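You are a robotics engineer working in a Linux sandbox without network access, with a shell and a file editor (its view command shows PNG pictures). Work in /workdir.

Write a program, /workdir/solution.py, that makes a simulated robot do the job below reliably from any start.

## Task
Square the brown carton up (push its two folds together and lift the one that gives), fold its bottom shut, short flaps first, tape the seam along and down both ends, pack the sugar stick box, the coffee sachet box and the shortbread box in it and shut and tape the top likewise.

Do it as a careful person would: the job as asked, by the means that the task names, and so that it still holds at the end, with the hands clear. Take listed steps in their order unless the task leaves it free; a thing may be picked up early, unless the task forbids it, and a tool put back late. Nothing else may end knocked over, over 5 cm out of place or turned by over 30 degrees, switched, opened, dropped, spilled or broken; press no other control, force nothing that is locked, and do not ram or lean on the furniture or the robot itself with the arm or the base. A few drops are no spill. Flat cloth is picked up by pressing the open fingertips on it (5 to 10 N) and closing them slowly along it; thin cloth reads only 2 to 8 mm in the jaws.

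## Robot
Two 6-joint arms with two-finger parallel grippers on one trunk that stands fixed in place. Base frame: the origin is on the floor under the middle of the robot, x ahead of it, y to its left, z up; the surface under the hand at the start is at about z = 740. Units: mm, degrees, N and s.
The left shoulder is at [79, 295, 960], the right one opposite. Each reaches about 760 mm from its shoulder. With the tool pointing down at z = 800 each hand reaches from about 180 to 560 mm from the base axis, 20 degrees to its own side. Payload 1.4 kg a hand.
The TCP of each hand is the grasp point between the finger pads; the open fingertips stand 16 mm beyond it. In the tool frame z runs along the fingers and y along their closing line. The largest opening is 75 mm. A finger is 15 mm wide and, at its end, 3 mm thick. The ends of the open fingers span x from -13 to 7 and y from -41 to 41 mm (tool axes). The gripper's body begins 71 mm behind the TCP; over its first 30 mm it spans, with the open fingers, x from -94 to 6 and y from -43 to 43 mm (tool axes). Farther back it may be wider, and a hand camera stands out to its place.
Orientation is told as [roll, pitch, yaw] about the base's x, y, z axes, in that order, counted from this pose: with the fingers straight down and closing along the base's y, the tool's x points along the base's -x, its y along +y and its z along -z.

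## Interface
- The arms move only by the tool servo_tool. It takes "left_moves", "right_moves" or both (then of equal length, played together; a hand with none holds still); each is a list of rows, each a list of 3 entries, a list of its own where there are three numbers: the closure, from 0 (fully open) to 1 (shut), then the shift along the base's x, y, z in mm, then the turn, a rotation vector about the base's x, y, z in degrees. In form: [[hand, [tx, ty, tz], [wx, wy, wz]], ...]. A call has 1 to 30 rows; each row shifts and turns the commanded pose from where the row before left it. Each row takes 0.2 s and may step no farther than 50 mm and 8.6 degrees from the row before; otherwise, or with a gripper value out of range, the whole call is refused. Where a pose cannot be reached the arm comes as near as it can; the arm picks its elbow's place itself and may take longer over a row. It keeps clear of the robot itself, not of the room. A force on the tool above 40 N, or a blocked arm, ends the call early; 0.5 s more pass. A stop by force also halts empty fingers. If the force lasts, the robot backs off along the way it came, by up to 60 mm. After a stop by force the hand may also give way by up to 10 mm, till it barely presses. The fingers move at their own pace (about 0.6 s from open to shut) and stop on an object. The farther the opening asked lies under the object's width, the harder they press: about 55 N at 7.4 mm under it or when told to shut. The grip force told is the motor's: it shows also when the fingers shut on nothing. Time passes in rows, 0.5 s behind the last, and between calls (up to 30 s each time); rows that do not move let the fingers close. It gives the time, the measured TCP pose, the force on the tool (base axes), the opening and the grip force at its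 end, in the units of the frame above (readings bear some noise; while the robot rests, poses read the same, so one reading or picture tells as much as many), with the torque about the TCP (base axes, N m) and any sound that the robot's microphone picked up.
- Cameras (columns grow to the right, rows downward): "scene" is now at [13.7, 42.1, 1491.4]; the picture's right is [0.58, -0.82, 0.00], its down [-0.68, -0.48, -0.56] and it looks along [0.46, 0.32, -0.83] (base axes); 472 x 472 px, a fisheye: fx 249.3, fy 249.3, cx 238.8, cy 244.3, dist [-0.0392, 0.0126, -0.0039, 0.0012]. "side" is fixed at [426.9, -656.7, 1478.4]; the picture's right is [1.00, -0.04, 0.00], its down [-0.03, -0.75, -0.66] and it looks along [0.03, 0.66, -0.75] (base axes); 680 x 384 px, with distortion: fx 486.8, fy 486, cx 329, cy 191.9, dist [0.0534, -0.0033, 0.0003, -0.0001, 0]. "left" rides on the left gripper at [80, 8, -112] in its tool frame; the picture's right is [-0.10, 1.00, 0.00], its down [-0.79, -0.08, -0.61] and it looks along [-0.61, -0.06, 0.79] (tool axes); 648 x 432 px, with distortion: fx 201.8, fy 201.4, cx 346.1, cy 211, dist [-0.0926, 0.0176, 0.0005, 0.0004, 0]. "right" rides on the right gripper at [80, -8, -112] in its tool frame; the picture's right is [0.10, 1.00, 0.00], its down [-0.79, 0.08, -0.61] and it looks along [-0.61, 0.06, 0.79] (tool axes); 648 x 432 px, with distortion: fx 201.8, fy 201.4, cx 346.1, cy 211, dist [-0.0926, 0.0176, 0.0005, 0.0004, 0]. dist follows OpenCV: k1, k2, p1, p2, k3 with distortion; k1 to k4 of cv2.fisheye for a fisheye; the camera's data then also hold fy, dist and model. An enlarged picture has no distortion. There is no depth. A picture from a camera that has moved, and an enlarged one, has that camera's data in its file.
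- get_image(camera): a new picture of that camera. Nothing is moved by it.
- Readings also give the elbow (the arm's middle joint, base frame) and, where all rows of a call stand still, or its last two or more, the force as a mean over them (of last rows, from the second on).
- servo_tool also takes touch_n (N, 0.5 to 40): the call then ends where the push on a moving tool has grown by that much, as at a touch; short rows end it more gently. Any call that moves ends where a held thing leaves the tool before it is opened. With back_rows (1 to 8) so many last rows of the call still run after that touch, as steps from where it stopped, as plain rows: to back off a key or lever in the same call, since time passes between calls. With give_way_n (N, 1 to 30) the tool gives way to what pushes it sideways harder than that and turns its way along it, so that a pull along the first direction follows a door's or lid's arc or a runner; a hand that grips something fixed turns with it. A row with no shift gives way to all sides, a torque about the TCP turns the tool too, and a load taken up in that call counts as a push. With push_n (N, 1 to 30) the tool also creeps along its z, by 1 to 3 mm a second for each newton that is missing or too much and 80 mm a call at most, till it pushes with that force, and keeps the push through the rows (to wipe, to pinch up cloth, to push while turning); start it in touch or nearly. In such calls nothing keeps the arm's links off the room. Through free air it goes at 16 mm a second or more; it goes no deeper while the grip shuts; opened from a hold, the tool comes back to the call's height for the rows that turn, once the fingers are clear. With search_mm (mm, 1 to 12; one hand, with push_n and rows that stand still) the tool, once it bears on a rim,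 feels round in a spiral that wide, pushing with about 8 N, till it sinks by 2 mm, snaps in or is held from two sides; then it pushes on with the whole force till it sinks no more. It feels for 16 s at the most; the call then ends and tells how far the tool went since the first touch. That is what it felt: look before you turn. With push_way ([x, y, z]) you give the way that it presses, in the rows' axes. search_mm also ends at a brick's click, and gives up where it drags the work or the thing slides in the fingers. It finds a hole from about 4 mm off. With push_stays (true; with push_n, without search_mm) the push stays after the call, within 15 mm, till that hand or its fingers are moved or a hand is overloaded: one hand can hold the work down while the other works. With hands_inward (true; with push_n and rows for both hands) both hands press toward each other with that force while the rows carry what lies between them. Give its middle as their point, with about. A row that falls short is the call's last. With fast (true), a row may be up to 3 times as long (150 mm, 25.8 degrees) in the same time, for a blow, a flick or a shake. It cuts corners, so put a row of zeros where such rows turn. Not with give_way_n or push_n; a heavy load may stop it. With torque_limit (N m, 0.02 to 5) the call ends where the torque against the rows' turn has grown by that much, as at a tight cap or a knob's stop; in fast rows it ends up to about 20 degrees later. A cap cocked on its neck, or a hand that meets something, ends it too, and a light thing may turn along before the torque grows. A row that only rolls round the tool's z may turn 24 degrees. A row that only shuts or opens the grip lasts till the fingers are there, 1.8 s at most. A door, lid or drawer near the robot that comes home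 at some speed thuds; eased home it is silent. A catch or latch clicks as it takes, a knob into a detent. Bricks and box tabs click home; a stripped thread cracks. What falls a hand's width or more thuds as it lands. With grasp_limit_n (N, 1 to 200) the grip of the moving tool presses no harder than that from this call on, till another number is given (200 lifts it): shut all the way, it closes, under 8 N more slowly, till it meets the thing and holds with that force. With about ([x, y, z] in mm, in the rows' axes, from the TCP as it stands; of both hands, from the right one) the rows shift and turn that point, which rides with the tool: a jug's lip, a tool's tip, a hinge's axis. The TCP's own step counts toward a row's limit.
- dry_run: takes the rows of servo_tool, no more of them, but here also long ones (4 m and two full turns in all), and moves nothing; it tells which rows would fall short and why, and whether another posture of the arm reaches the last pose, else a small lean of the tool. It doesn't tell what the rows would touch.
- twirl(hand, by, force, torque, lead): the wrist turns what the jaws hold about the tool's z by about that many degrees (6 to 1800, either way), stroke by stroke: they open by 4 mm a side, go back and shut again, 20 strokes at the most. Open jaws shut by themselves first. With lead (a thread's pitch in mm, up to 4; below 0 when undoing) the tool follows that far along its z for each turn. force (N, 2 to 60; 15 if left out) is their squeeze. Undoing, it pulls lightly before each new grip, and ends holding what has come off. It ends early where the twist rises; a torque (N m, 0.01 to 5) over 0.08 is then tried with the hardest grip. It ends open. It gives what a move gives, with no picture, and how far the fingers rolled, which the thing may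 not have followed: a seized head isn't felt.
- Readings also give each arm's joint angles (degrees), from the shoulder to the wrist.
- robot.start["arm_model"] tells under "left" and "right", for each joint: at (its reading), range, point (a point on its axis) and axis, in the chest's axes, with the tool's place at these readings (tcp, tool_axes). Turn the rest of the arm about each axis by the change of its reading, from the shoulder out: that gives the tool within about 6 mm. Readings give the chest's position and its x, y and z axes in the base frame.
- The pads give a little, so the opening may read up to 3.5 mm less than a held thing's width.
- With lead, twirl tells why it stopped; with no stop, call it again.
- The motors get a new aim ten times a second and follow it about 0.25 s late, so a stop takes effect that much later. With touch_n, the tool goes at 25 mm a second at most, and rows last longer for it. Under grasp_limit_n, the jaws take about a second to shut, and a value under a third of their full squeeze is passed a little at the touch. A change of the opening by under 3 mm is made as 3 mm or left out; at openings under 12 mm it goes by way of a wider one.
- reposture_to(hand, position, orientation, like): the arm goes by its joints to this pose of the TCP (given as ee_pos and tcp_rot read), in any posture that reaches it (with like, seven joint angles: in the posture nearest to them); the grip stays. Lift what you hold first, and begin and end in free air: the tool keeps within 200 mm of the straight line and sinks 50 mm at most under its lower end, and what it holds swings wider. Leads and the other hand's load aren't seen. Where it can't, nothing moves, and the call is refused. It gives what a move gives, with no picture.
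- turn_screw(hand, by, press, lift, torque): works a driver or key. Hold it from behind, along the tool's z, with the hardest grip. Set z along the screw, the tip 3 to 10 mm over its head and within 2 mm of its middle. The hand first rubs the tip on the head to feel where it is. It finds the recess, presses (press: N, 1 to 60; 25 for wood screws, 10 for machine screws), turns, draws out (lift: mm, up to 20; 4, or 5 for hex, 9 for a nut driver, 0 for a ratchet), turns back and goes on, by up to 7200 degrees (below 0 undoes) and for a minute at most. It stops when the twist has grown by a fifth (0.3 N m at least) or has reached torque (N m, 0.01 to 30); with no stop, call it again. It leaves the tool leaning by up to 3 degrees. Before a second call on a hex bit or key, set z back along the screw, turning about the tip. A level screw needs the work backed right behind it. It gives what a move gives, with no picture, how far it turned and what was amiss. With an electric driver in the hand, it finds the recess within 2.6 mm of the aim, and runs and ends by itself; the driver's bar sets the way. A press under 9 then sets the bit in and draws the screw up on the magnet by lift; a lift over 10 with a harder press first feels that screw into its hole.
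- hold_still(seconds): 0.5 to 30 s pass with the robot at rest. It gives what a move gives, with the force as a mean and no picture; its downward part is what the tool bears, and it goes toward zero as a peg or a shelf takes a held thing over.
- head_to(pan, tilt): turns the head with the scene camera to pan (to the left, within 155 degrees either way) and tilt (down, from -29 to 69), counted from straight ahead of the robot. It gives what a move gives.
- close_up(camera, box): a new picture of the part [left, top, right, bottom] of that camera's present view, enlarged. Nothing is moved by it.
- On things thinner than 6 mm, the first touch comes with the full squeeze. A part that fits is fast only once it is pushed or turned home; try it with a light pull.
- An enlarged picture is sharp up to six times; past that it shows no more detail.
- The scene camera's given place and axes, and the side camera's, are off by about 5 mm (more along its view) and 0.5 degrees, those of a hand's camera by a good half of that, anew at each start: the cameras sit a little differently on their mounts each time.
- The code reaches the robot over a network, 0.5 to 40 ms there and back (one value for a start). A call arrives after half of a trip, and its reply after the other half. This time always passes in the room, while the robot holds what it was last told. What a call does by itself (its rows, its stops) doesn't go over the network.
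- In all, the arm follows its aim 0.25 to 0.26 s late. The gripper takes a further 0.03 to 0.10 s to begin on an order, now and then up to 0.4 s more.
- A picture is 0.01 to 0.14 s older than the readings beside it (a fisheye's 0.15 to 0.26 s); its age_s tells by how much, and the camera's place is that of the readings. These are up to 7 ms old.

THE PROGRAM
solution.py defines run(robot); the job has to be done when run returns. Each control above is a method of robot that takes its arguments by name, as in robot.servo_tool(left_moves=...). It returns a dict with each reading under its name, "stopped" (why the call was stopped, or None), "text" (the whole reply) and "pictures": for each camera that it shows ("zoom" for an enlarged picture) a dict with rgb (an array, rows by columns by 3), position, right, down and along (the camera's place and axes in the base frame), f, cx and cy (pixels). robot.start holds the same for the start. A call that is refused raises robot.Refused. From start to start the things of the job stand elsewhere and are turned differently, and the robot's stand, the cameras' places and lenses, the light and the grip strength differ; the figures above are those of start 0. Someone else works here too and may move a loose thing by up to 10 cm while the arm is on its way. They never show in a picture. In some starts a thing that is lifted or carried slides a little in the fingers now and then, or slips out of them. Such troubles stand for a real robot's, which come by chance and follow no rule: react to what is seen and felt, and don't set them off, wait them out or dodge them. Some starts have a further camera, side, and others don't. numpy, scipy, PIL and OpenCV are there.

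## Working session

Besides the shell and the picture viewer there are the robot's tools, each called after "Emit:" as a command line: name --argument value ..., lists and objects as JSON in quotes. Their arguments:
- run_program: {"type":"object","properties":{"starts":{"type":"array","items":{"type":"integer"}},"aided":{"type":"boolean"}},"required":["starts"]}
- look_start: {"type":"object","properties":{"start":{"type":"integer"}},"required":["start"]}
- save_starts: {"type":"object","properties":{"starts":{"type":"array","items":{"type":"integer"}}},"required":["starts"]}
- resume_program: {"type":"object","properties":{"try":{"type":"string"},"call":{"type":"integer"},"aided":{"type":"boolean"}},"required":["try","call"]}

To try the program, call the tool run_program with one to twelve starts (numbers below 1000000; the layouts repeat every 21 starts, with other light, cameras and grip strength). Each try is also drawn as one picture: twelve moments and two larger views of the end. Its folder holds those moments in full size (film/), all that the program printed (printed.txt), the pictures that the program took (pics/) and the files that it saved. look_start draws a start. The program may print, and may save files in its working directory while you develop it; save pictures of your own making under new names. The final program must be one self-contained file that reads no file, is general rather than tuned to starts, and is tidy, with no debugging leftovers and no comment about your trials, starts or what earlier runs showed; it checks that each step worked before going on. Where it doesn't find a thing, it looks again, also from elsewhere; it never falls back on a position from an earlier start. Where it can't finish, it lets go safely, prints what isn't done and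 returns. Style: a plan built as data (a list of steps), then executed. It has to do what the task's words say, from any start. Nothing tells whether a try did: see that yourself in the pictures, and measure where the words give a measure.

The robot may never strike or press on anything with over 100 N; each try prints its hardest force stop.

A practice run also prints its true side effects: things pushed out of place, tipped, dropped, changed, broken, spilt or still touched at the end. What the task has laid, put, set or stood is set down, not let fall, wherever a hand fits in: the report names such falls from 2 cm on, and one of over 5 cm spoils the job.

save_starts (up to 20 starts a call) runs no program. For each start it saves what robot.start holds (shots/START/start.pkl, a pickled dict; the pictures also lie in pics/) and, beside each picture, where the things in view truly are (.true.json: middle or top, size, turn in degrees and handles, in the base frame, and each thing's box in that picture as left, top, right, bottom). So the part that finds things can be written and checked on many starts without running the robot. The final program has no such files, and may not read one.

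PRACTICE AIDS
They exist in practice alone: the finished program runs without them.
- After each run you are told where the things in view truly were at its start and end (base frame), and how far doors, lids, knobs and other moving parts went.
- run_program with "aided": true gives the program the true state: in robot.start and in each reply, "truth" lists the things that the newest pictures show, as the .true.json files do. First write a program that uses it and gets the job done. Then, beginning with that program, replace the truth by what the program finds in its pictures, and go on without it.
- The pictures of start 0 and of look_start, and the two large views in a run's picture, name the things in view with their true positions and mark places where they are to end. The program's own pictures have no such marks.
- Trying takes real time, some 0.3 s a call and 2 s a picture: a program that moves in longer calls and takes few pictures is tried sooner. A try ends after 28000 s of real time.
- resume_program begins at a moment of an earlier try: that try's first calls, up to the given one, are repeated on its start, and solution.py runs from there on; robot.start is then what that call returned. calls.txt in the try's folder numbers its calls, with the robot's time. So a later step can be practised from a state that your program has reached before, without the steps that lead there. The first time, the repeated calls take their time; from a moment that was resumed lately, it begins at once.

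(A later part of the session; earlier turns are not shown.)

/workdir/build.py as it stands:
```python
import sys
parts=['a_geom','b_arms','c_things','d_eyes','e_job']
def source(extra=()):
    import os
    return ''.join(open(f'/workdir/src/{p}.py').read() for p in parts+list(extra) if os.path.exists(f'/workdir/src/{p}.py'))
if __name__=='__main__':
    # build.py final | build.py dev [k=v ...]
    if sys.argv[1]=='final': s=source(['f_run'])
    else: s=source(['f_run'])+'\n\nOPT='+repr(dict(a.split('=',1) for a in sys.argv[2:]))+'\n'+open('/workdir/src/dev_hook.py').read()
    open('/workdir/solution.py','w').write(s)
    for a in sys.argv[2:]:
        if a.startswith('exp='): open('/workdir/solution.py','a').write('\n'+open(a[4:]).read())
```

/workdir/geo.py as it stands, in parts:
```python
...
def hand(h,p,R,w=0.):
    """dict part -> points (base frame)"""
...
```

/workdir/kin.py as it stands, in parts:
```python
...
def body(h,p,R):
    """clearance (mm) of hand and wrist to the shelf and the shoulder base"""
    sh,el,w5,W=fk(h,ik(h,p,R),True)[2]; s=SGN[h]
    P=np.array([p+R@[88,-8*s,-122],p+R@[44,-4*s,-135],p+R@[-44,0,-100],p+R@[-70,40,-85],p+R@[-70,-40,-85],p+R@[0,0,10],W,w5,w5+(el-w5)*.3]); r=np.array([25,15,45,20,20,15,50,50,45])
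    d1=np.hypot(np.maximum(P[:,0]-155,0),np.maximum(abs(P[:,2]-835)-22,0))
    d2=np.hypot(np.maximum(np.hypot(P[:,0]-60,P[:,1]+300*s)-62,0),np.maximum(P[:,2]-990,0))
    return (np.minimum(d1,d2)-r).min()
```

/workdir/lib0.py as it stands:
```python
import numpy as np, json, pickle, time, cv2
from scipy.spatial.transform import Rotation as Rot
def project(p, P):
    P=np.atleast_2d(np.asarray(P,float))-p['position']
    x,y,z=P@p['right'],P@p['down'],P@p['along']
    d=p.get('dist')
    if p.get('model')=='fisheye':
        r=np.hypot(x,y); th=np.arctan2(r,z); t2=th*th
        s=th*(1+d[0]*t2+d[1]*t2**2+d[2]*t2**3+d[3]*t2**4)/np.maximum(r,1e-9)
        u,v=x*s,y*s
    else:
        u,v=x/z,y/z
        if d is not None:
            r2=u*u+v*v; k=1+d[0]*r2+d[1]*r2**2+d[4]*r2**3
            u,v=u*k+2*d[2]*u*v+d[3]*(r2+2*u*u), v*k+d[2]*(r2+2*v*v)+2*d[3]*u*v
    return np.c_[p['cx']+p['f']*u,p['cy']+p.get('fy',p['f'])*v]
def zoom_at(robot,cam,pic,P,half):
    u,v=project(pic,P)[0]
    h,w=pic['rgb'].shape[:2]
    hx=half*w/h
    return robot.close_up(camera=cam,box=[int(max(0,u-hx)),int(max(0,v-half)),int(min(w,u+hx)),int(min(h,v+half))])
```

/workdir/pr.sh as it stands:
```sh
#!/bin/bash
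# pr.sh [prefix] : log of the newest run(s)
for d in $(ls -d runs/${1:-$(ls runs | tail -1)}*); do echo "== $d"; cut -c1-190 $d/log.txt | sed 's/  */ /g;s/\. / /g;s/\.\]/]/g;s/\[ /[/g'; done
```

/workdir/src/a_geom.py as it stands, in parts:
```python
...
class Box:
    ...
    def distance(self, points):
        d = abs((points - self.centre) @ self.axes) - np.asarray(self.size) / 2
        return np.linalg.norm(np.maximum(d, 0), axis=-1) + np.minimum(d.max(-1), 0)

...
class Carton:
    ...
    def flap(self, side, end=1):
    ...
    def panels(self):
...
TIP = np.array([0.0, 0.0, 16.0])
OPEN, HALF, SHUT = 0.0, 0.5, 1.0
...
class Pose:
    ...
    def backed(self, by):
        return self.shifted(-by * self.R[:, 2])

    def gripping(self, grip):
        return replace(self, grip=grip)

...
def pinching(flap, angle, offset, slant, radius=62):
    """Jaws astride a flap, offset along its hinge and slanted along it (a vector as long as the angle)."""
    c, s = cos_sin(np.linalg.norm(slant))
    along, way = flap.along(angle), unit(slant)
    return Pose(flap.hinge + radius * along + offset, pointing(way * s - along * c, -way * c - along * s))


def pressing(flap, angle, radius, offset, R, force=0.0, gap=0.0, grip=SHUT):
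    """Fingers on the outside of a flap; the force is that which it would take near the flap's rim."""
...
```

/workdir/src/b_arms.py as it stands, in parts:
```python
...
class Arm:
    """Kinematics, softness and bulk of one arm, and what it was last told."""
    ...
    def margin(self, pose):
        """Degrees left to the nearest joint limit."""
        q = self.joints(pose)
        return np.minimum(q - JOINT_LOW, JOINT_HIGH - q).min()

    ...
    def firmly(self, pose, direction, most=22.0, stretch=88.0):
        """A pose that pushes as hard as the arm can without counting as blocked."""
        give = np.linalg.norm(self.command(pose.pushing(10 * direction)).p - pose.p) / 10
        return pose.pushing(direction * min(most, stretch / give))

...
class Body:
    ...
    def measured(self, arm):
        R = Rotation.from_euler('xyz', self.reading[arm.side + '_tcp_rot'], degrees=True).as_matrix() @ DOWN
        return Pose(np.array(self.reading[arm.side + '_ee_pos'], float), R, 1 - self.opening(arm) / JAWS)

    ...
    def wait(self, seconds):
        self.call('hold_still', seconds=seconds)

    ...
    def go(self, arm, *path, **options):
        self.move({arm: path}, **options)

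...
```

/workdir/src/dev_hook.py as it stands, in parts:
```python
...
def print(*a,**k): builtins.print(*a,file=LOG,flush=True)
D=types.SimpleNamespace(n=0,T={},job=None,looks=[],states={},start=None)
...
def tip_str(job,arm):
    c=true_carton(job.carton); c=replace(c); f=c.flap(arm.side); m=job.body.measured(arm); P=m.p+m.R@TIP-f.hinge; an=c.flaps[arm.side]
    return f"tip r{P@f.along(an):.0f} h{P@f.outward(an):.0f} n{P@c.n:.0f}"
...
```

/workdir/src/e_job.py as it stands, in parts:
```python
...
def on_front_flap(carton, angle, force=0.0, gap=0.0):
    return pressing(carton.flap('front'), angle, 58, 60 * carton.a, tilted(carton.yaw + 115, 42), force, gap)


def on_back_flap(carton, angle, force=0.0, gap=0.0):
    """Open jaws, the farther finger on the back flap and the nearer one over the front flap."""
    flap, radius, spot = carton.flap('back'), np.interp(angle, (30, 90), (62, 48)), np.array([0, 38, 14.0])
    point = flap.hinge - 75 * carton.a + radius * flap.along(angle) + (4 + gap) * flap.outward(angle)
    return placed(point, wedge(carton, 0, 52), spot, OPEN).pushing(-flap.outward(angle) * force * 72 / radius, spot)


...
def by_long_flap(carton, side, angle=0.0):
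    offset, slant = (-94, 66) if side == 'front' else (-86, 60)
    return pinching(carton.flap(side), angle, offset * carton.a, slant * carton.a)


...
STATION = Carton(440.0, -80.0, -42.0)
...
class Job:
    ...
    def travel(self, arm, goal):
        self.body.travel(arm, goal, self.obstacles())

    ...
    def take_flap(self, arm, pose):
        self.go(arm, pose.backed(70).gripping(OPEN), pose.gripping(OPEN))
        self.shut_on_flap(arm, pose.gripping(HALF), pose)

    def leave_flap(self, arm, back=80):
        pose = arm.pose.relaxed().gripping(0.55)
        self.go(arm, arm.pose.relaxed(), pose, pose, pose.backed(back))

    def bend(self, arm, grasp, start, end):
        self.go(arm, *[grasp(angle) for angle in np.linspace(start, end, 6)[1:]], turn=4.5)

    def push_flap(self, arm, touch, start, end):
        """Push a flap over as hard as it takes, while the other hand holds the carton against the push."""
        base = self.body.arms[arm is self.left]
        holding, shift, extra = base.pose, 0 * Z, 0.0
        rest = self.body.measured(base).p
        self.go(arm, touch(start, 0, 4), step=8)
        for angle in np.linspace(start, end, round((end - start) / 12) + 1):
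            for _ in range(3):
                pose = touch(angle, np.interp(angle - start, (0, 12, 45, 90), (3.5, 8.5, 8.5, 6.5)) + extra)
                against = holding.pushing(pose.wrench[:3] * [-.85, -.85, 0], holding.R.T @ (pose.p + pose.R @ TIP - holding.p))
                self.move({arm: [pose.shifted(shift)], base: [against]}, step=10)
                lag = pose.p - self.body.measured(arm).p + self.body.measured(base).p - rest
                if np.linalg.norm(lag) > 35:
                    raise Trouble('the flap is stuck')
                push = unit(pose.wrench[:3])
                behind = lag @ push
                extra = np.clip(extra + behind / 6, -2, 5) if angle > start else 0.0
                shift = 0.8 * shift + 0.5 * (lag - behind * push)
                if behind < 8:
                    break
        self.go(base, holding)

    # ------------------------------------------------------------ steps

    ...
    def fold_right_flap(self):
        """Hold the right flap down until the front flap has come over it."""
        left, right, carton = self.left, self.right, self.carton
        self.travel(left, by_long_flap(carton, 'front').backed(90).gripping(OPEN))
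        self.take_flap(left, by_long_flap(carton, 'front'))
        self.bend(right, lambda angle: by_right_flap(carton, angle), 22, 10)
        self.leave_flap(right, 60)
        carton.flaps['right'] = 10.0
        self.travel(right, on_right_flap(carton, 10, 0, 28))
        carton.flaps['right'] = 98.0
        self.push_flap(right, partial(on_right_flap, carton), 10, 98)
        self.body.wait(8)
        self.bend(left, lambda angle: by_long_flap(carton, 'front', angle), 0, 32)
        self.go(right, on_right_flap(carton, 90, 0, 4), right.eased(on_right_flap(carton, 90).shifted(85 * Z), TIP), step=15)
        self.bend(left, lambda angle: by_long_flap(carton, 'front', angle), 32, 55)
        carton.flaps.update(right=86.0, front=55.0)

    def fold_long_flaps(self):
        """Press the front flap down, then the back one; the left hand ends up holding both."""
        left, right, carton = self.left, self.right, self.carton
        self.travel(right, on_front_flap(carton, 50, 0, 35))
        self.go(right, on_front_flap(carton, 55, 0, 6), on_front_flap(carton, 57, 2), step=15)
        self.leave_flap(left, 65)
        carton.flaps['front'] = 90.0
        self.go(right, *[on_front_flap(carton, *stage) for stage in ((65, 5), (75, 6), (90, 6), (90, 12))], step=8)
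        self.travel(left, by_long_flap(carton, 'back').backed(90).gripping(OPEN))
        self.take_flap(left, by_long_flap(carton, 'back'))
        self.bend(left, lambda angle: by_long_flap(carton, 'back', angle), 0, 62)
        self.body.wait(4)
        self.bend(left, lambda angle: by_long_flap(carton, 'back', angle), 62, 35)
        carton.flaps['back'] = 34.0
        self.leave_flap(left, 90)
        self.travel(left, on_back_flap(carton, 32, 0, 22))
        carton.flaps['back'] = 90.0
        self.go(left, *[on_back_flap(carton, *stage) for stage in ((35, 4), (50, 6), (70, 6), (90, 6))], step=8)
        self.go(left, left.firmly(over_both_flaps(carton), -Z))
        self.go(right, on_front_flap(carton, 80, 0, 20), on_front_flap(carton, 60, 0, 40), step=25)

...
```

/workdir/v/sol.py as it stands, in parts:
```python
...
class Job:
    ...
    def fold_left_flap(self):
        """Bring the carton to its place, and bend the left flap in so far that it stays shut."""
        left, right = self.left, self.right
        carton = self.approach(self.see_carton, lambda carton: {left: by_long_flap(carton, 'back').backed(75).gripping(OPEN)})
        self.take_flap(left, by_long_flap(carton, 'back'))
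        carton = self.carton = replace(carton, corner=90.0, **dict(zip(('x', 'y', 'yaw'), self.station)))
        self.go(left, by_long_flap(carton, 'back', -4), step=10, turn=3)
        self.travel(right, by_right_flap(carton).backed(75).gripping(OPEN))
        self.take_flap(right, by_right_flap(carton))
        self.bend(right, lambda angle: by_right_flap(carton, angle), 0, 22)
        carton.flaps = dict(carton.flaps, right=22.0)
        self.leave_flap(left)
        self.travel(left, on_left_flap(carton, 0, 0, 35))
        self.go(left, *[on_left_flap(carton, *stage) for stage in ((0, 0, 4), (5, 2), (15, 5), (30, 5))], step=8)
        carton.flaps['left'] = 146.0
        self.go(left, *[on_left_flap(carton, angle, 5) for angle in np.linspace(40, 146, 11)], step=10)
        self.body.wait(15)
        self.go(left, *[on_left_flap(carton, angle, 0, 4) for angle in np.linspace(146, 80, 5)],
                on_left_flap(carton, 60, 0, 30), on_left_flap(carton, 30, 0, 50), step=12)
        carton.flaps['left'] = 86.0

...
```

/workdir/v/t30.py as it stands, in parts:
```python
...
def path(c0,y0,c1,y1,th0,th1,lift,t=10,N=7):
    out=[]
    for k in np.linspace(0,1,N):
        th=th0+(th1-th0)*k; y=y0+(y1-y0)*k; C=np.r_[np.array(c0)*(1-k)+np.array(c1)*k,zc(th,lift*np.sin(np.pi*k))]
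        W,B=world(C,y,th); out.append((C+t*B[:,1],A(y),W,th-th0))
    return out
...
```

Emit:
resume_program --try "104_start6" --call 77 --aided true

```text
start 6: the program ran to its end; ended at 321 s after 63 calls; force stops 0; side effects: none; picture: runs/106_start6/film.png
truly, at the start (base frame, mm): sugar stick box middle [317.0, 215.0, 758.0], turned -178.0 degrees; brown carton inside top [455.0, 9.0, 828.0], turned -123.0 degrees; coffee sachet box middle [440.0, 288.0, 760.0], turned -81.0 degrees; shortbread box middle [564.0, 182.0, 757.0], turned 5.0 degrees; brown carton back bottom flap middle [321.0, -106.0, 752.0], turned to 0.0 degrees (shut 90.0, open 0.0); brown carton right bottom flap middle [305.0, -138.0, 745.0], turned to -0.0 degrees (shut 90.0, open 0.0); brown carton back wall middle [400.0, -157.0, 752.0], turned to 178.0 degrees (shut 90.0, open 0.0); brown carton front bottom flap middle [414.0, 36.0, 742.0], turned to 0.0 degrees (shut 90.0, open 0.0); brown carton right wall middle [381.0, -187.0, 745.0], turned to 2.0 degrees (shut 90.0, open 0.0); brown carton left bottom flap middle [436.0, 64.0, 749.0], turned to 0.0 degrees (shut 90.0, open 0.0); brown carton left wall middle [512.0, 14.0, 749.0], turned to 2.0 degrees (shut 90.0, open 0.0); brown carton back top flap middle [478.0, -209.0, 752.0], turned to 0.0 degrees (shut 90.0, open 0.0); brown carton right top flap middle [456.0, -236.0, 745.0], turned to -0.0 degrees (shut 90.0, open 0.0); brown carton front top flap middle [571.0, -66.0, 742.0], turned to 0.0 degrees (shut 90.0, open 0.0); brown carton left top flap middle [587.0, -35.0, 749.0], turned to 0.0 degrees (shut 90.0, open 0.0)
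truly, at the end (base frame, mm): brown carton middle [406.0, -88.0, 876.0], turned -43.0 degrees; sugar stick box middle [317.0, 215.0, 758.0], turned -178.0 degrees; brown carton inside top [466.0, -25.0, 921.0], turned -43.0 degrees; coffee sachet box middle [440.0, 288.0, 760.0], turned -81.0 degrees; shortbread box middle [564.0, 182.0, 757.0], turned 5.0 degrees; brown carton left bottom flap middle [409.0, 26.0, 920.0], turned to 94.3 degrees (shut 90.0, open 0.0); brown carton back bottom flap middle [531.0, 35.0, 970.0], turned to -1.5 degrees (shut 90.0, open 0.0); brown carton front bottom flap middle [420.0, -74.0, 966.0], turned to 26.9 degrees (shut 90.0, open 0.0); brown carton left wall middle [379.0, 56.0, 876.0], turned to 87.7 degrees (shut 90.0, open 0.0); brown carton front top flap middle [406.0, -89.0, 783.0], turned to -1.2 degrees (shut 90.0, open 0.0); brown carton right bottom flap middle [527.0, -80.0, 930.0], turned to 80.3 degrees (shut 90.0, open 0.0); brown carton right wall middle [557.0, -110.0, 876.0], turned to 87.7 degrees (shut 90.0, open 0.0); brown carton back wall middle [530.0, 34.0, 876.0], turned to 92.3 degrees (shut 90.0, open 0.0); brown carton right top flap middle [557.0, -111.0, 787.0], turned to -0.0 degrees (shut 90.0, open 0.0); brown carton left top flap middle [379.0, 56.0, 787.0], turned to 0.0 degrees (shut 90.0, open 0.0); brown carton back top flap middle [529.0, 33.0, 783.0], turned to 1.5 degrees (shut 90.0, open 0.0)
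truly, parts that move: brown carton back bottom flap turns from 90 (shut) to 0 (open) degrees: 0 at the start, -2.8 to 0.5 on the way, -1.5 at the end; brown carton right bottom flap turns from 90 (shut) to 0 (open) degrees: -0 at the start, -0 to 102.5 on the way, 80.3 at the end; brown carton back wall turns from 90 (shut) to 0 (open) degrees: 178 at the start, 87.8 to 178 on the way, 92.3 at the end; brown carton front bottom flap turns from 90 (shut) to 0 (open) degrees: 0 at the start, -0.8 to 52.6 on the way, 26.9 at the end; brown carton right wall turns from 90 (shut) to 0 (open) degrees: 2 at the start, 2 to 92.2 on the way, 87.7 at the end; brown carton left bottom flap turns from 90 (shut) to 0 (open) degrees: 0 at the start, 0 to 154.8 on the way, 94.3 at the end; brown carton left wall turns from 90 (shut) to 0 (open) degrees: 2 at the start, 2 to 92.2 on the way, 87.7 at the end; brown carton back top flap turns from 90 (shut) to 0 (open) degrees: 0 at the start, -0.1 to 1.6 on the way, 1.5 at the end
FAILED fold the long bottom flaps: the left hand has not got the flap (jaws at 0.0 mm) | 136 (468,-27) yaw -43 l94 r80 f27 | 7 #129 t=302 fold the right bottom flap: (448,-74) yaw -41 t | stops 0
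```

```bash
cd /workdir; ./pr.sh | tail -n +11
```

```text
 91 fold_left (448,-80) yaw -41 r21 el[-0 1 2] 
 92 push_flap (448,-80) yaw -41 r21 el[-1 1 2] tip r71 h25 n-2
 93 push_flap (441,-72) yaw -39 l2 r21 el[4 -4 5] er[1 9 0] tip r74 h7 n0
 94 push_flap (442,-72) yaw -38 l17 r21 el[4 -6 4] er[1 11 -0] tip r72 h7 n0
 95 push_flap (442,-72) yaw -38 l26 r22 el[-1 0 -0] er[2 10 -1] tip r64 h7 n2
 96 push_flap (442,-72) yaw -38 l38 r21 el[-3 2 -2] er[2 10 -0] tip r63 h6 n2
 97 push_flap (442,-72) yaw -38 l52 r21 el[-3 2 -2] er[2 9 -0] tip r61 h6 n1
 98 push_flap (442,-72) yaw -38 l66 r21 el[-3 2 -3] er[2 9 -0] tip r60 h7 n1
 99 push_flap (442,-72) yaw -38 l82 r21 el[-2 3 -4] er[2 8 -0] tip r59 h9 n1
 100 push_flap (442,-72) yaw -38 l94 r21 el[-3 3 -3] er[3 7 0] tip r58 h10 n0
 101 push_flap (442,-72) yaw -38 l107 r21 el[-2 3 -4] er[3 6 0] tip r60 h10 n0
 102 push_flap (442,-72) yaw -38 l119 r21 el[-2 3 -5] er[4 5 0] tip r62 h11 n-1
 103 push_flap (442,-72) yaw -38 l132 r21 el[-2 3 -6] er[4 4 0] tip r65 h11 n-1
 104 push_flap (442,-72) yaw -39 l143 r21 el[-3 3 -5] er[4 4 0] tip r66 h12 n-1
 105 push_flap (442,-73) yaw -39 l155 r21 el[-4 5 -3] er[4 3 0] tip r67 h12 n-0
 106 push_flap (442,-73) yaw -39 l155 r21 er[2 6 0] tip r49 h0 n3
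 108 fold_left (442,-73) yaw -39 l94 r21 el[2 -1 0] 
6 #108 t=256 fold the left bottom flap: (442,-73) yaw -39 l94 r21 
 109 fold_righ (442,-73) yaw -39 l94 r21 el[2 2 1] 
 110 take_flap (442,-73) yaw -39 l94 r21 el[-0 2 0] 
 111 shut_on_f (444,-72) yaw -40 l94 r21 el[2 1 2] 
 112 bend (442,-72) yaw -41 l94 r10 er[0 4 -2] 
 113 leave_fla (442,-72) yaw -41 l94 r10 er[2 1 -6] 
 115 fold_righ (442,-72) yaw -41 l94 r10 er[2 3 -1] 
 116 push_flap (442,-72) yaw -41 l94 r10 er[1 -0 -6] tip r55 h29 n36
 117 push_flap (442,-74) yaw -41 l94 r12 er[-3 6 -5] el[1 -1 3] tip r57 h20 n39
 118 push_flap (442,-74) yaw -41 l94 r31 er[-9 12 -15] el[0 -2 3] tip r53 h8 n40
 119 push_flap (440,-74) yaw -41 l94 r38 er[-1 6 -13] el[-0 -2 3] tip r56 h6 n41
 120 push_flap (440,-74) yaw -41 l94 r50 er[1 4 -12] el[0 -2 3] tip r56 h5 n40
 121 push_flap (440,-74) yaw -41 l94 r66 er[2 3 -13] el[0 -1 3] tip r55 h4 n39
 122 push_flap (440,-74) yaw -41 l94 r76 er[5 -0 -9] el[-0 -2 2] tip r54 h4 n40
 123 push_flap (440,-74) yaw -41 l94 r92 er[6 -1 -7] el[1 -0 2] tip r54 h6 n40
 124 push_flap (440,-74) yaw -41 l94 r102 er[7 -3 -3] el[1 0 2] tip r53 h6 n39
 125 push_flap (440,-74) yaw -41 l94 r102 el[0 -1 2] tip r37 h65 n-91
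 127 bend (442,-74) yaw -41 l94 r102 f29 el[-1 -0 5] 
 128 fold_righ (442,-74) yaw -41 l94 r88 f29 er[3 1 0] 
 129 bend (448,-74) yaw -41 tip -2 l94 r89 f52 el[3 0 8] 
7 #129 t=302 fold the right bottom flap: (448,-74) yaw -41 tip -2 l94 r89 f52 
 130 fold_long (448,-74) yaw -41 tip -2 l94 r89 f52 er[1 1 -4] 
 131 fold_long (448,-73) yaw -41 l94 r89 f53 er[-1 1 -3] 
 132 leave_fla (454,-42) yaw -44 l94 r81 f29 el[3 -1 2] 
 133 fold_long (464,-30) yaw -41 l94 r80 f27 er[-32 -20 -57] 
 134 fold_long (464,-30) yaw -41 l94 r80 f27 el[1 -3 2] 
 135 take_flap (468,-27) yaw -43 l94 r80 f27 el[-1 2 1] 
 136 shut_on_f (468,-27) yaw -43 l94 r80 f27 el[-0 1 1] 
FAILED fold the long bottom flaps: the left hand has not got the flap (jaws at 0.0 mm) | 136 (468,-27) yaw -43 l94 r80 f27
```

```bash
cd /workdir; python3 - <<'E'
s=open('src/e_job.py').read()
a=s.index("        self.bend(left, lambda angle: by_long_flap(carton, 'front', angle), 32, 55)"); b=s.index("        self.bend(left, lambda angle: by_long_flap(carton, 'back', angle), 0, 62)")
s=s[:a]+'''        self.bend(left, lambda angle: by_long_flap(carton, 'front', angle), 32, 55)
        self.body.wait(10)
        self.bend(left, lambda angle: by_long_flap(carton, 'front', angle), 55, 31)
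        carton.flaps.update(right=86.0, front=30.0)
        self.leave_flap(left, 90)

    def fold_long_flaps(self):
        """Press the front flap down, then the back one; the left hand ends up holding both."""
        left, right, carton = self.left, self.right, self.carton
        self.travel(left, by_long_flap(carton, 'back').backed(90).gripping(OPEN))
        self.take_flap(left, by_long_flap(carton, 'back'))
        self.travel(right, on_front_flap(carton, 28, 0, 30))
        carton.flaps['front'] = 90.0
        self.push_flap(right, partial(on_front_flap, carton), 30, 90)
        self.go(right, on_front_flap(carton, 90, 12), step=8)
'''+s[b:]
s=s.replace("""    return pressing(carton.flap('front'), angle, 58, 60 * carton.a,""","""    return pressing(carton.flap('front'), angle, np.interp(angle, (30, 90), (66, 58)), 60 * carton.a,""")
s=s.replace("""        self.go(base, holding)

""","""        self.go(base, holding)

""")
open('src/e_job.py','w').write(s)
s=open('src/dev_hook.py').read()
s=s.replace("""c=replace(c); f=c.flap(arm.side); m=job.body.measured(arm); P=m.p+m.R@TIP-f.hinge; an=c.flaps[arm.side]""","""side='front' if 'long' in D.step else arm.side; f=c.flap(side); m=job.body.measured(arm); P=m.p+m.R@TIP-f.hinge; an=c.flaps[side]""")
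open('src/dev_hook.py','w').write(s)
E
FING=1 python3 dry2.py 9 1 | tail -14 | cut -c1-150; python3 build.py dev v=fold_right_flap,fold_long_flaps resume=106_start6:108 upto=9
```

```text
1 fold the right bottom flap t=291
    shut_on_flap:658<take_flap:666 {'lF/bu': -2}
    push_flap:685<fold_long_flaps:1087 {'lF/bu': -2}
    push_flap:685<fold_long_flaps:1087 {'lF/bu': -2}
    push_flap:685<fold_long_flaps:1087 {'lF/bu': -2}
    push_flap:685<fold_long_flaps:1087 {'lF/bu': -2}
    push_flap:685<fold_long_flaps:1087 {'lF/bu': -2}
    push_flap:685<fold_long_flaps:1087 {'rF/ru': -1, 'rF/fu': -1, 'lF/bu': -2}
    push_flap:695<fold_long_flaps:1087 {'lF/bu': -2}
    fold_long_flaps:1088 {'rF/ru': -1, 'rF/fu': -1}
    leave_flap:670<fold_long_flaps:1093 {'lF/bu': -1}
    fold_long_flaps:1096 {'lF/lu': -2, 'lF/fu': -1, 'lF/bu': -1}
    fold_long_flaps:1097 {'lF/lu': 1, 'lF/bu': 0}
1 fold the long bottom flaps t=337
```

Emit:
resume_program --try "106_start6" --call 108 --aided true

```text
start 6: the program ran to its end; ended at 370 s after 51 calls; force stops 0; side effects: order carton back bottom is still touched; order carton front bottom is still touched; picture: runs/107_start6/film.png
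truly, at the start (base frame, mm): sugar stick box middle [317.0, 215.0, 758.0], turned -178.0 degrees; brown carton inside top [455.0, 9.0, 828.0], turned -123.0 degrees; coffee sachet box middle [440.0, 288.0, 760.0], turned -81.0 degrees; shortbread box middle [564.0, 182.0, 757.0], turned 5.0 degrees; brown carton back bottom flap middle [321.0, -106.0, 752.0], turned to 0.0 degrees (shut 90.0, open 0.0); brown carton right bottom flap middle [305.0, -138.0, 745.0], turned to -0.0 degrees (shut 90.0, open 0.0); brown carton back wall middle [400.0, -157.0, 752.0], turned to 178.0 degrees (shut 90.0, open 0.0); brown carton front bottom flap middle [414.0, 36.0, 742.0], turned to 0.0 degrees (shut 90.0, open 0.0); brown carton right wall middle [381.0, -187.0, 745.0], turned to 2.0 degrees (shut 90.0, open 0.0); brown carton left bottom flap middle [436.0, 64.0, 749.0], turned to 0.0 degrees (shut 90.0, open 0.0); brown carton left wall middle [512.0, 14.0, 749.0], turned to 2.0 degrees (shut 90.0, open 0.0); brown carton back top flap middle [478.0, -209.0, 752.0], turned to 0.0 degrees (shut 90.0, open 0.0); brown carton right top flap middle [456.0, -236.0, 745.0], turned to -0.0 degrees (shut 90.0, open 0.0); brown carton front top flap middle [571.0, -66.0, 742.0], turned to 0.0 degrees (shut 90.0, open 0.0); brown carton left top flap middle [587.0, -35.0, 749.0], turned to 0.0 degrees (shut 90.0, open 0.0)
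truly, at the end (base frame, mm): brown carton middle [385.0, -146.0, 876.0], turned -41.0 degrees; sugar stick box middle [317.0, 215.0, 758.0], turned -178.0 degrees; brown carton inside top [441.0, -80.0, 921.0], turned -41.0 degrees; coffee sachet box middle [440.0, 288.0, 760.0], turned -81.0 degrees; shortbread box middle [564.0, 182.0, 757.0], turned 5.0 degrees; brown carton left bottom flap middle [383.0, -32.0, 920.0], turned to 94.5 degrees (shut 90.0, open 0.0); brown carton left wall middle [352.0, -2.0, 876.0], turned to 88.0 degrees (shut 90.0, open 0.0); brown carton front bottom flap middle [413.0, -113.0, 927.0], turned to 89.7 degrees (shut 90.0, open 0.0); brown carton back bottom flap middle [474.0, -51.0, 927.0], turned to 90.3 degrees (shut 90.0, open 0.0); brown carton right bottom flap middle [504.0, -133.0, 923.0], turned to 90.0 degrees (shut 90.0, open 0.0); brown carton back wall middle [503.0, -18.0, 876.0], turned to 92.0 degrees (shut 90.0, open 0.0); brown carton right wall middle [536.0, -162.0, 876.0], turned to 88.0 degrees (shut 90.0, open 0.0); brown carton left top flap middle [352.0, -2.0, 786.0], turned to 0.0 degrees (shut 90.0, open 0.0); brown carton back top flap middle [502.0, -19.0, 783.0], turned to 1.1 degrees (shut 90.0, open 0.0); brown carton front top flap middle [385.0, -146.0, 783.0], turned to 0.6 degrees (shut 90.0, open 0.0); brown carton right top flap middle [536.0, -162.0, 787.0], turned to -0.0 degrees (shut 90.0, open 0.0)
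truly, parts that move: brown carton back bottom flap turns from 90 (shut) to 0 (open) degrees: 0 at the start, -2.8 to 90.3 on the way, 90.3 at the end; brown carton right bottom flap turns from 90 (shut) to 0 (open) degrees: -0 at the start, -0 to 102.9 on the way, 90 at the end; brown carton back wall turns from 90 (shut) to 0 (open) degrees: 178 at the start, 87.8 to 178 on the way, 92 at the end; brown carton front bottom flap turns from 90 (shut) to 0 (open) degrees: 0 at the start, -1 to 90.3 on the way, 89.7 at the end; brown carton right wall turns from 90 (shut) to 0 (open) degrees: 2 at the start, 2 to 92.2 on the way, 88 at the end; brown carton left bottom flap turns from 90 (shut) to 0 (open) degrees: 0 at the start, 0 to 154.8 on the way, 94.5 at the end; brown carton left wall turns from 90 (shut) to 0 (open) degrees: 2 at the start, 2 to 92.2 on the way, 88 at the end; brown carton back top flap turns from 90 (shut) to 0 (open) degrees: 0 at the start, -0.1 to 8.8 on the way, 1.1 at the end
| 8 #159 t=370 fold the long bottom flaps: (444,-82) yaw -41 l | stops 0
```

```bash
cd /workdir; ./pr.sh | tail -n +16
```

```text
 124 push_flap (441,-75) yaw -41 l94 r102 er[7 -4 -2] el[1 0 2] tip r52 h6 n39
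 125 push_flap (441,-75) yaw -41 l94 r102 el[0 -0 2] tip r36 h64 n-90
 127 bend (442,-75) yaw -41 l94 r103 f29 el[-2 -0 5] 
 128 fold_righ (443,-74) yaw -41 l94 r88 f29 er[2 1 1] 
 129 bend (449,-74) yaw -40 tip -2 l94 r89 f52 el[4 0 8] 
 131 bend (450,-76) yaw -41 l94 r84 f31 el[1 -0 3] 
 132 leave_fla (449,-76) yaw -41 l94 r81 f28 el[1 -2 4] 
7 #132 t=317 fold the right bottom flap: (449,-76) yaw -41 l94 r81 f28 
 133 fold_long (449,-76) yaw -41 l94 r81 f28 el[1 -1 2] 
 134 take_flap (449,-76) yaw -41 l94 r81 f28 el[-2 1 -0] 
 135 shut_on_f (445,-80) yaw -41 l94 r81 f28 el[-1 1 2] 
 136 fold_long (444,-80) yaw -41 l94 r80 f27 er[2 3 1] 
 137 push_flap (444,-80) yaw -41 l94 r80 f27 er[-1 1 -1] tip r64 h8 n22
 138 push_flap (444,-80) yaw -41 l94 r81 f28 er[-1 1 -0] el[-3 -2 2] tip r65 h4 n27
 139 push_flap (446,-78) yaw -41 l94 r81 f29 er[-5 -2 8] el[-2 -1 3] tip r64 h2 n29
 140 push_flap (450,-76) yaw -40 l94 r81 f31 er[-3 -2 17] el[-1 1 2] tip r63 h0 n32
 141 push_flap (450,-75) yaw -40 l94 r82 f32 er[-1 0 16] el[-1 0 2] tip r62 h-0 n33
 142 push_flap (450,-75) yaw -40 l94 r82 f34 er[1 2 16] el[-1 -0 2] tip r62 h-0 n35
 143 push_flap (450,-74) yaw -40 l94 r83 f36 er[0 0 19] el[0 2 2] tip r56 h-4 n36
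 144 push_flap (450,-74) yaw -40 l94 r83 f38 er[1 0 19] el[0 2 2] tip r58 h-3 n38
 145 push_flap (450,-74) yaw -40 l94 r84 f40 er[2 1 18] el[0 2 2] tip r59 h-2 n40
 146 push_flap (452,-72) yaw -40 l94 r84 f44 er[3 3 20] el[2 5 2] tip r54 h-5 n41
 147 push_flap (452,-72) yaw -40 l94 r85 f49 er[4 4 18] el[2 4 2] tip r56 h-4 n45
 148 push_flap (451,-74) yaw -40 l94 r86 f59 er[7 7 14] el[2 3 2] tip r59 h-0 n50
 149 push_flap (443,-83) yaw -41 l95 r90 f90 er[4 3 -2] el[-1 -0 2] tip r57 h2 n57
 150 push_flap (443,-83) yaw -41 l94 r90 f90 el[-1 -1 2] tip r174 h57 n174
 151 fold_long (443,-82) yaw -41 l94 r90 f90 er[1 2 -4] 
 152 bend (444,-82) yaw -41 l94 r90 f90 b60 el[-1 1 4] 
 154 bend (444,-82) yaw -41 l94 r90 f90 b35 el[-0 -0 3] 
 155 leave_fla (444,-82) yaw -41 l94 r90 f90 b33 el[-0 -2 3] 
 156 fold_long (444,-82) yaw -41 l94 r90 f90 b33 el[-1 -1 5] 
 157 fold_long (444,-82) yaw -41 l94 r90 f90 b90 el[2 -3 6] 
 158 fold_long (444,-82) yaw -41 l94 r90 f90 b90 el[6 4 -3] 
 159 fold_long (444,-82) yaw -41 l94 r90 f90 b90 er[1 3 -6] 
8 #159 t=370 fold the long bottom flaps: (444,-82) yaw -41 l94 r90 f90 b90 
```

```bash
cd /workdir; cat > v/t63.py <<'E'
import sys; sys.path.insert(0,'/workdir')
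from dry2 import *
L,R=Arm('left'),Arm('right'); c=STATION
def ev(side,off,slant,rad,ang,grip=.96):
    p=pinching(c.flap(side),ang,off*c.a,slant*c.a,rad)
    m=L.margin(p)
    if m<-10: return (round(m),)
    cc=replace(c,flaps=dict(left=90,right=90,front=ang if side=='front' else 90,back=ang if side=='back' else 0)); B=cc.panels()
    H=geo.hand('left',p.p,p.R,75*(1-grip)); P=np.concatenate(list(H.values())); own=7 if side=='front' else 10; oth=17-own
    return round(m),round(geo.body('left',p.p,p.R)),round(min(B[i].distance(P).min() for i in (0,1))),round(B[oth].distance(P).min())
for side in ('front','back'):
  for off,slant,rad in ((-94,66,62),(-86,60,62),(-102,72,66),(-102,66,70),(-104,80,68),(-104,88,68),(-100,55,72),(-100,45,72)):
    print(side,off,slant,rad,*[ev(side,off,slant,rad,a) for a in (0,30,55,65,75)],'back90',round(L.margin(pinching(c.flap(side),0,off*c.a,slant*c.a,rad).backed(90))))
E
python3 v/t63.py
```

```text
front -94 66 62 (51, 90, 51, 135) (42, 88, 43, 64) (35, 82, 27, 4) (33, 78, 19, 4) (19, 74, 6, 1) back90 43
front -86 60 62 (60, 106, 50, 133) (50, 104, 42, 63) (42, 97, 26, 1) (39, 92, 18, 1) (26, 87, -1, -1) back90 54
front -102 72 66 (44, 79, 57, 138) (36, 76, 47, 69) (29, 71, 30, 24) (25, 68, 21, 20) (13, 65, 9, 16) back90 35
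front -102 66 70 (51, 95, 59, 139) (41, 92, 49, 66) (34, 84, 31, 12) (31, 80, 22, 6) (19, 75, 10, 3) back90 44
front -104 80 68 (37, 66, 61, 140) (30, 63, 51, 76) (25, 60, 32, 41) (16, 59, 23, 35) (7, 57, 9, 31) back90 24
front -104 88 68 (31, 58, 63, 141) (25, 53, 52, 83) (14, 51, 32, 56) (7, 51, 22, 48) (0, 51, 9, 43) back90 15
front -100 55 72 (64, 123, 59, 138) (53, 120, 49, 64) (44, 108, 31, 5) (41, 102, 22, -2) (32, 94, 5, -1) back90 62
front -100 45 72 (59, 149, 58, 138) (65, 145, 48, 63) (44, 130, 31, 4) (36, 121, 22, 0) (30, 113, 2, -1) back90 45
back -94 66 62 (48, 158, 51, 96) (42, 142, 43, 68) (38, 125, 27, 34) (35, 109, 19, 19) (22, 79, 6, 4) back90 40
back -86 60 62 (56, 181, 50, 95) (50, 165, 42, 66) (45, 147, 26, 35) (43, 117, 18, 19) (30, 88, -1, -1) back90 50
back -102 72 66 (40, 137, 57, 98) (36, 122, 47, 70) (31, 107, 30, 35) (27, 102, 21, 21) (16, 71, 9, 7) back90 31
back -102 66 70 (47, 157, 59, 100) (42, 140, 49, 71) (37, 122, 31, 37) (35, 108, 22, 22) (23, 78, 10, 7) back90 40
back -104 80 68 (33, 114, 61, 100) (29, 101, 51, 70) (26, 90, 32, 36) (17, 88, 23, 22) (8, 63, 9, 9) back90 20
back -104 88 68 (27, 94, 63, 96) (24, 85, 52, 69) (14, 78, 32, 36) (8, 75, 22, 22) (1, 55, 9, 11) back90 11
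back -100 55 72 (61, 190, 59, 100) (54, 169, 49, 71) (43, 144, 31, 38) (37, 119, 22, 24) (32, 85, 5, 5) back90 58
back -100 45 72 (61, 209, 58, 99) (61, 180, 48, 71) (37, 147, 31, 39) (29, 129, 22, 23) (22, 92, 2, -2) back90 46
```

```bash
cd /workdir; python3 - <<'E'
s=open('src/e_job.py').read()
s=s.replace("""    offset, slant = (-94, 66) if side == 'front' else (-86, 60)
    return pinching(carton.flap(side), angle, offset * carton.a, slant * carton.a)""","""    return pinching(carton.flap(side), angle, -100 * carton.a, 72 * carton.a, 65)""")
s=s.replace("""        self.bend(left, lambda angle: by_long_flap(carton, 'front', angle), 32, 55)
        self.body.wait(10)
        self.bend(left, lambda angle: by_long_flap(carton, 'front', angle), 55, 31)
        carton.flaps.update(right=86.0, front=30.0)
        self.leave_flap(left, 90)
""","""        carton.flaps['right'] = 86.0
        self.crease('front', 32)
""")
s=s.replace("""        self.travel(right, on_front_flap(carton, 28, 0, 30))""","""        self.travel(right, on_front_flap(carton, 36, 0, 30))""")
s=s.replace("partial(on_front_flap, carton), 30, 90)","partial(on_front_flap, carton), 38, 90)")
a=s.index("        self.bend(left, lambda angle: by_long_flap(carton, 'back', angle), 0, 62)"); b=s.index("        self.go(left, left.firmly(over_both_flaps")
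s=s[:a]+"""        self.crease('back', 0)
        self.travel(left, on_back_flap(carton, 38, 0, 22))
        carton.flaps['back'] = 90.0
        self.go(left, *[on_back_flap(carton, *stage) for stage in ((40, 1), (55, 4), (72, 6), (90, 6))], step=8)
"""+s[b:]
s=s.replace("""    def push_flap(self""","""    def crease(self, side, start):
        \"\"\"Bend the long flap in the left hand so far in, and for so long, that it stays half shut.\"\"\"
        grasp = partial(by_long_flap, self.carton, side)
        self.bend(self.left, grasp, start, 72)
        self.body.wait(10)
        self.bend(self.left, grasp, 72, 41)
        self.carton.flaps[side] = 40.0
        self.leave_flap(self.left, 75)

    def push_flap(self""")
s=s.replace("by_long_flap(carton, 'front').backed(90)","by_long_flap(carton, 'front').backed(75)").replace("by_long_flap(carton, 'back').backed(90)","by_long_flap(carton, 'back').backed(75)")
s=s.replace("np.interp(angle - start, (0, 12, 45, 90), (3.5, 8.5, 8.5, 6.5))","np.interp(angle - start, (0, 12 + start / 2, 45, 90), (3.5, 8.5, 8.5, 6.5))")
open('src/e_job.py','w').write(s)
E
python3 dry2.py 9 1 | tail -14 | cut -c1-150; python3 build.py dev v=fold_right_flap,fold_long_flaps,tape_seam,lay_down,pack resume=106_start6:108
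```

```text
    square_up:935 err(111, 'right') 
    square_up:935 err(125, 'right') 
    square_up:935 err(125, 'right') 
    raise_fold:950<square_up:959 err(102, 'right') 
1 square the carton up t=122
1 stand it bottom up t=154
1 lay the tape gun ready t=168
    push_flap:693<fold_left_flap:1062 gap(33, 'rail', 'wrist') 
    push_flap:693<fold_left_flap:1062 gap(24, 'rail', 'wrist') 
    push_flap:693<fold_left_flap:1062 gap(20, 'rail', 'wrist') 
    push_flap:693<fold_left_flap:1062 gap(29, 'rail', 'wrist') 
1 fold the left bottom flap t=233
1 fold the right bottom flap t=294
1 fold the long bottom flaps t=346
```

Emit:
resume_program --try "106_start6" --call 108 --aided true

```text
start 6: the program ran to its end; ended at 656 s after 161 calls; force stops 0; side effects: order shortbread is still touched; picture: runs/108_start6/film.png
truly, at the start (base frame, mm): sugar stick box middle [317.0, 215.0, 758.0], turned -178.0 degrees; brown carton inside top [455.0, 9.0, 828.0], turned -123.0 degrees; coffee sachet box middle [440.0, 288.0, 760.0], turned -81.0 degrees; shortbread box middle [564.0, 182.0, 757.0], turned 5.0 degrees; brown carton back bottom flap middle [321.0, -106.0, 752.0], turned to 0.0 degrees (shut 90.0, open 0.0); brown carton right bottom flap middle [305.0, -138.0, 745.0], turned to -0.0 degrees (shut 90.0, open 0.0); brown carton back wall middle [400.0, -157.0, 752.0], turned to 178.0 degrees (shut 90.0, open 0.0); brown carton front bottom flap middle [414.0, 36.0, 742.0], turned to 0.0 degrees (shut 90.0, open 0.0); brown carton right wall middle [381.0, -187.0, 745.0], turned to 2.0 degrees (shut 90.0, open 0.0); brown carton left bottom flap middle [436.0, 64.0, 749.0], turned to 0.0 degrees (shut 90.0, open 0.0);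 brown carton left wall middle [512.0, 14.0, 749.0], turned to 2.0 degrees (shut 90.0, open 0.0); brown carton back top flap middle [478.0, -209.0, 752.0], turned to 0.0 degrees (shut 90.0, open 0.0); brown carton right top flap middle [456.0, -236.0, 745.0], turned to -0.0 degrees (shut 90.0, open 0.0); brown carton front top flap middle [571.0, -66.0, 742.0], turned to 0.0 degrees (shut 90.0, open 0.0); brown carton left top flap middle [587.0, -35.0, 749.0], turned to 0.0 degrees (shut 90.0, open 0.0)
truly, at the end (base frame, mm): brown carton middle [499.0, -4.0, 792.0], turned -41.0 degrees; sugar stick box middle [499.0, -64.0, 766.0], turned 139.0 degrees; brown carton inside top [441.0, -70.0, 749.0], turned -41.0 degrees; coffee sachet box middle [457.0, -123.0, 768.0], turned -41.0 degrees; shortbread box middle [456.0, -117.0, 832.0], turned -40.0 degrees; brown carton back top flap middle [390.0, -138.0, 888.0], turned to 0.5 degrees (shut 90.0, open 0.0); brown carton back wall middle [389.0, -139.0, 795.0], turned to 92.2 degrees (shut 90.0, open 0.0); brown carton right top flap middle [536.0, -151.0, 883.0], turned to 0.0 degrees (shut 90.0, open 0.0); brown carton back bottom flap middle [417.0, -107.0, 743.0], turned to 90.0 degrees (shut 90.0, open 0.0); brown carton right wall middle [535.0, -152.0, 793.0], turned to 87.8 degrees (shut 90.0, open 0.0); brown carton front top flap middle [499.0, -3.0, 886.0], turned to 0.0 degrees (shut 90.0, open 0.0); brown carton front bottom flap middle [470.0, -37.0, 742.0], turned to 89.3 degrees (shut 90.0, open 0.0); brown carton left bottom flap middle [385.0, -19.0, 747.0], turned to 90.5 degrees (shut 90.0, open 0.0); brown carton left top flap middle [353.0, 10.0, 883.0], turned to -0.0 degrees (shut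 90.0, open 0.0); brown carton left wall middle [352.0, 9.0, 793.0], turned to 87.8 degrees (shut 90.0, open 0.0); red tape gun middle [462.0, -423.0, 769.0], turned 57.0 degrees
truly, parts that move: brown carton back bottom flap turns from 90 (shut) to 0 (open) degrees: 0 at the start, -1.2 to 90.3 on the way, 90 at the end; brown carton right bottom flap turns from 90 (shut) to 0 (open) degrees: -0 at the start, -0 to 103.9 on the way, 89.7 at the end; brown carton back wall turns from 90 (shut) to 0 (open) degrees: 178 at the start, 87.8 to 178 on the way, 92.2 at the end; brown carton front bottom flap turns from 90 (shut) to 0 (open) degrees: 0 at the start, -0.9 to 90.3 on the way, 89.3 at the end; brown carton right wall turns from 90 (shut) to 0 (open) degrees: 2 at the start, 2 to 92.2 on the way, 87.8 at the end; brown carton left bottom flap turns from 90 (shut) to 0 (open) degrees: 0 at the start, 0 to 94.5 on the way, 90.5 at the end; brown carton left wall turns from 90 (shut) to 0 (open) degrees: 2 at the start, 2 to 92.2 on the way, 87.8 at the end; brown carton back top flap turns from 90 (shut) to 0 (open) degrees: 0 at the start, 0 to 2.2 on the way, 0.5 at the end
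FAILED pack the shortbread box: the left hand cannot reach [ 452. -124.  863.] | 265 (444,-72) yaw -41  | 15 #253 t=630 pack the coffee sachet box: (444,-72) yaw -41  | stops 0
```

```bash
cd /workdir; ./pr.sh | tail -n +16 | cut -c1-150 | head -75
```

```text
 124 push_flap (441,-74) yaw -41 l94 r103 er[4 -4 -4] el[-0 1 0] tip r54 h7 n38
 125 push_flap (441,-74) yaw -41 l94 r103 el[-1 0 1] tip r30 h67 n-91
 127 bend (442,-74) yaw -41 l94 r104 f30 el[-2 0 4] 
 128 fold_righ (444,-74) yaw -41 l94 r88 f30 er[3 0 -1] 
 129 bend (452,-73) yaw -40 tip -2 l94 r89 f69 el[3 -1 9] 
 131 bend (448,-74) yaw -41 l94 r87 f41 el[-1 1 1] 
 132 leave_fla (448,-74) yaw -41 l94 r86 f39 el[0 -0 4] 
7 #132 t=321 fold the right bottom flap: (448,-74) yaw -41 l94 r86 f39 
 133 fold_long (448,-74) yaw -41 l94 r86 f39 el[-0 -1 -0] 
 134 take_flap (448,-74) yaw -41 l94 r86 f39 el[-1 2 -0] 
 135 shut_on_f (443,-76) yaw -41 l94 r84 f38 el[-0 2 1] 
 136 fold_long (442,-76) yaw -41 l94 r83 f38 er[2 1 2] 
 137 push_flap (442,-76) yaw -41 l94 r83 f38 er[-0 -0 -0] tip r61 h11 n29
 138 push_flap (440,-78) yaw -42 l94 r84 f39 er[2 1 -1] el[-3 -2 1] tip r65 h2 n39
 139 push_flap (441,-78) yaw -41 l94 r84 f44 er[1 -0 6] el[-3 -2 1] tip r64 h1 n44
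 140 push_flap (441,-78) yaw -41 l94 r86 f52 er[2 1 12] el[-3 -2 1] tip r64 h0 n50
 141 push_flap (436,-83) yaw -42 l94 r90 f90 er[4 2 -10] el[-5 -5 1] tip r60 h4 n60
 142 push_flap (438,-82) yaw -42 l94 r90 f90 er[6 2 2] el[-2 -1 1] tip r60 h4 n60
 143 push_flap (438,-82) yaw -42 l94 r90 f90 el[-2 -1 1] tip r174 h62 n174
 144 fold_long (438,-82) yaw -42 l94 r90 f90 er[-0 -1 -4] 
 145 bend (440,-81) yaw -42 l94 r90 f90 b70 el[0 1 6] 
 147 bend (440,-81) yaw -42 l94 r90 f90 b41 el[-0 -0 2] 
 148 leave_fla (440,-81) yaw -42 l94 r90 f90 b40 el[2 -0 4] 
 150 fold_long (440,-81) yaw -42 l94 r90 f90 b40 el[0 0 5] 
 151 fold_long (440,-81) yaw -42 l94 r90 f90 b90 el[2 -2 6] 
 152 fold_long (440,-81) yaw -42 l94 r90 f90 b90 el[5 3 -3] 
 153 fold_long (440,-81) yaw -42 l94 r90 f90 b90 er[2 0 -6] 
8 #153 t=376 fold the long bottom flaps: (440,-81) yaw -42 l94 r90 f90 b90 
 roller true-read (u,n,z) [2.1 18.2 -0.9] turn [4.1 -1.3 0.9] true [92.2 -21.7 12.3]
9 #167 t=412 take the tape gun: (440,-80) yaw -42 l94 r90 f89 b90 
 168 draw (440,-80) yaw -42 l94 r90 f89 b90 er[1 -3 -9] rol[150 -5 -54] 
 169 draw (440,-80) yaw -42 l94 r90 f89 b90 er[0 -4 -3] rol[152 0 -42] 
 170 draw (440,-80) yaw -42 l94 r90 f89 b90 er[1 -4 -7] rol[148 -1 -48] 
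 171 draw (440,-80) yaw -42 l94 r90 f89 b90 er[-0 1 -9] rip rol[127 2 -45] 
 172 draw (440,-80) yaw -42 l94 r90 f89 b90 er[4 -2 -13] rip rol[126 2 -27] 
 173 tape_seam (440,-80) yaw -42 l94 r90 f89 b90 er[-18 20 -3] rip rol[75 -6 48] 
 174 draw (440,-80) yaw -42 l94 r90 f89 b90 er[-1 -1 -11] rol[84 -8 22] 
 175 draw (440,-80) yaw -42 l94 r90 f89 b90 er[-3 -2 -10] rol[89 -2 25] 
 176 draw (440,-80) yaw -42 l94 r90 f89 b90 er[-0 -1 -11] rip rol[92 3 11] 
 177 draw (440,-80) yaw -42 l94 r90 f89 b90 er[-4 4 -11] rol[94 3 10] 
 178 draw (440,-80) yaw -42 l94 r90 f89 b90 er[3 0 -9] rip rol[46 4 12] 
 179 tape_seam (436,-79) yaw -41 l94 r90 f89 b90 el[-3 6 -1] 
 180 draw (436,-80) yaw -41 l94 r90 f89 b90 er[1 0 -9] rip, rip rol[-45 2 12] 
 181 draw (436,-80) yaw -41 l94 r90 f89 b90 er[2 -5 -14] rip, rip rol[-112 -3 10] 
 182 draw (436,-80) yaw -41 l94 r90 f89 b90 er[2 -0 -6] rol[-157 11 23] 
 183 draw (436,-80) yaw -41 l94 r90 f89 b90 er[2 2 -9] rol[-156 6 17] 
 184 draw (436,-80) yaw -41 l94 r90 f89 b90 er[3 -0 -4] rol[-153 5 -13] 
 185 draw (436,-80) yaw -41 l94 r90 f89 b90 er[2 -1 -8] rip rol[-139 3 -17] 
 186 draw (436,-80) yaw -41 l94 r90 f89 b90 er[1 0 -0] rip rol[-139 7 -29] 
 187 draw (436,-80) yaw -41 l94 r90 f89 b90 er[3 1 0] rol[-140 7 -51] 
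 188 tape_seam (436,-80) yaw -41 l94 r90 f89 b90 er[0 4 -4] rip, snap rol[-145 5 -57] 
 189 draw (436,-80) yaw -41 l94 r90 f89 b90 er[2 -2 -8] rol[-168 -2 -60] 
 190 tape_seam (436,-80) yaw -41 l94 r90 f89 b90 el[-1 0 -2] 
10 #191 t=466 tape the bottom: (436,-80) yaw -41 l94 r90 f89 b90 
11 #196 t=486 lay the tape gun aside: (436,-80) yaw -41 l94 r90 f89 b90 
 198 approach (436,-80) yaw -41 l94 r90 f89 b90 el[2 1 4] 
 199 approach (436,-80) yaw -41 l94 r90 f89 b90 er[4 -4 1] 
 201 together (438,-81) yaw -41 l94 r90 f89 b90 el[8 0 10] er[-1 6 -4] 
 203 together (450,-72) yaw -41 tip -102 dz -18 l92 r90 f89 b90 el[5 -4 15] er[1 7 10] 
 204 together (454,-66) yaw -43 tip -90 l92 r90 f89 b90 el[2 -0 2] er[4 0 -2] 
12 #207 t=519 lay the carton down: (454,-66) yaw -43 tip 90 
13 #219 t=549 stand it upright: (442,-74) yaw -41 
 221 approach (442,-74) yaw -41 el[0 2 1] 
 223 take_box (442,-74) yaw -41 el[2 0 4] 
 224 take_box (442,-74) yaw -41 el[1 1 2] 
 225 take_box (442,-74) yaw -41 el[0 2 1] 
 228 pack (442,-74) yaw -41 el[-1 0 8] 
 229 pack (442,-74) yaw -41 el[-0 -1 10] 
 230 settle (442,-74) yaw -41 el[1 -1 6] 
 231 settle (442,-74) yaw -41 el[-0 1 -0] 
 232 settle (442,-74) yaw -41 el[4 -3 12] 
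 233 set_box_d (443,-72) yaw -41 el[5 -3 11] 
 234 set_box_d (444,-72) yaw -41 el[-1 2 -0] 
 235 pack (444,-72) yaw -41 el[1 2 -1] 
14 #236 t=590 pack the sugar stick box: (444,-72) yaw -41 [36.3 42.4 -27.4] yaw 0 tilt 1 
```

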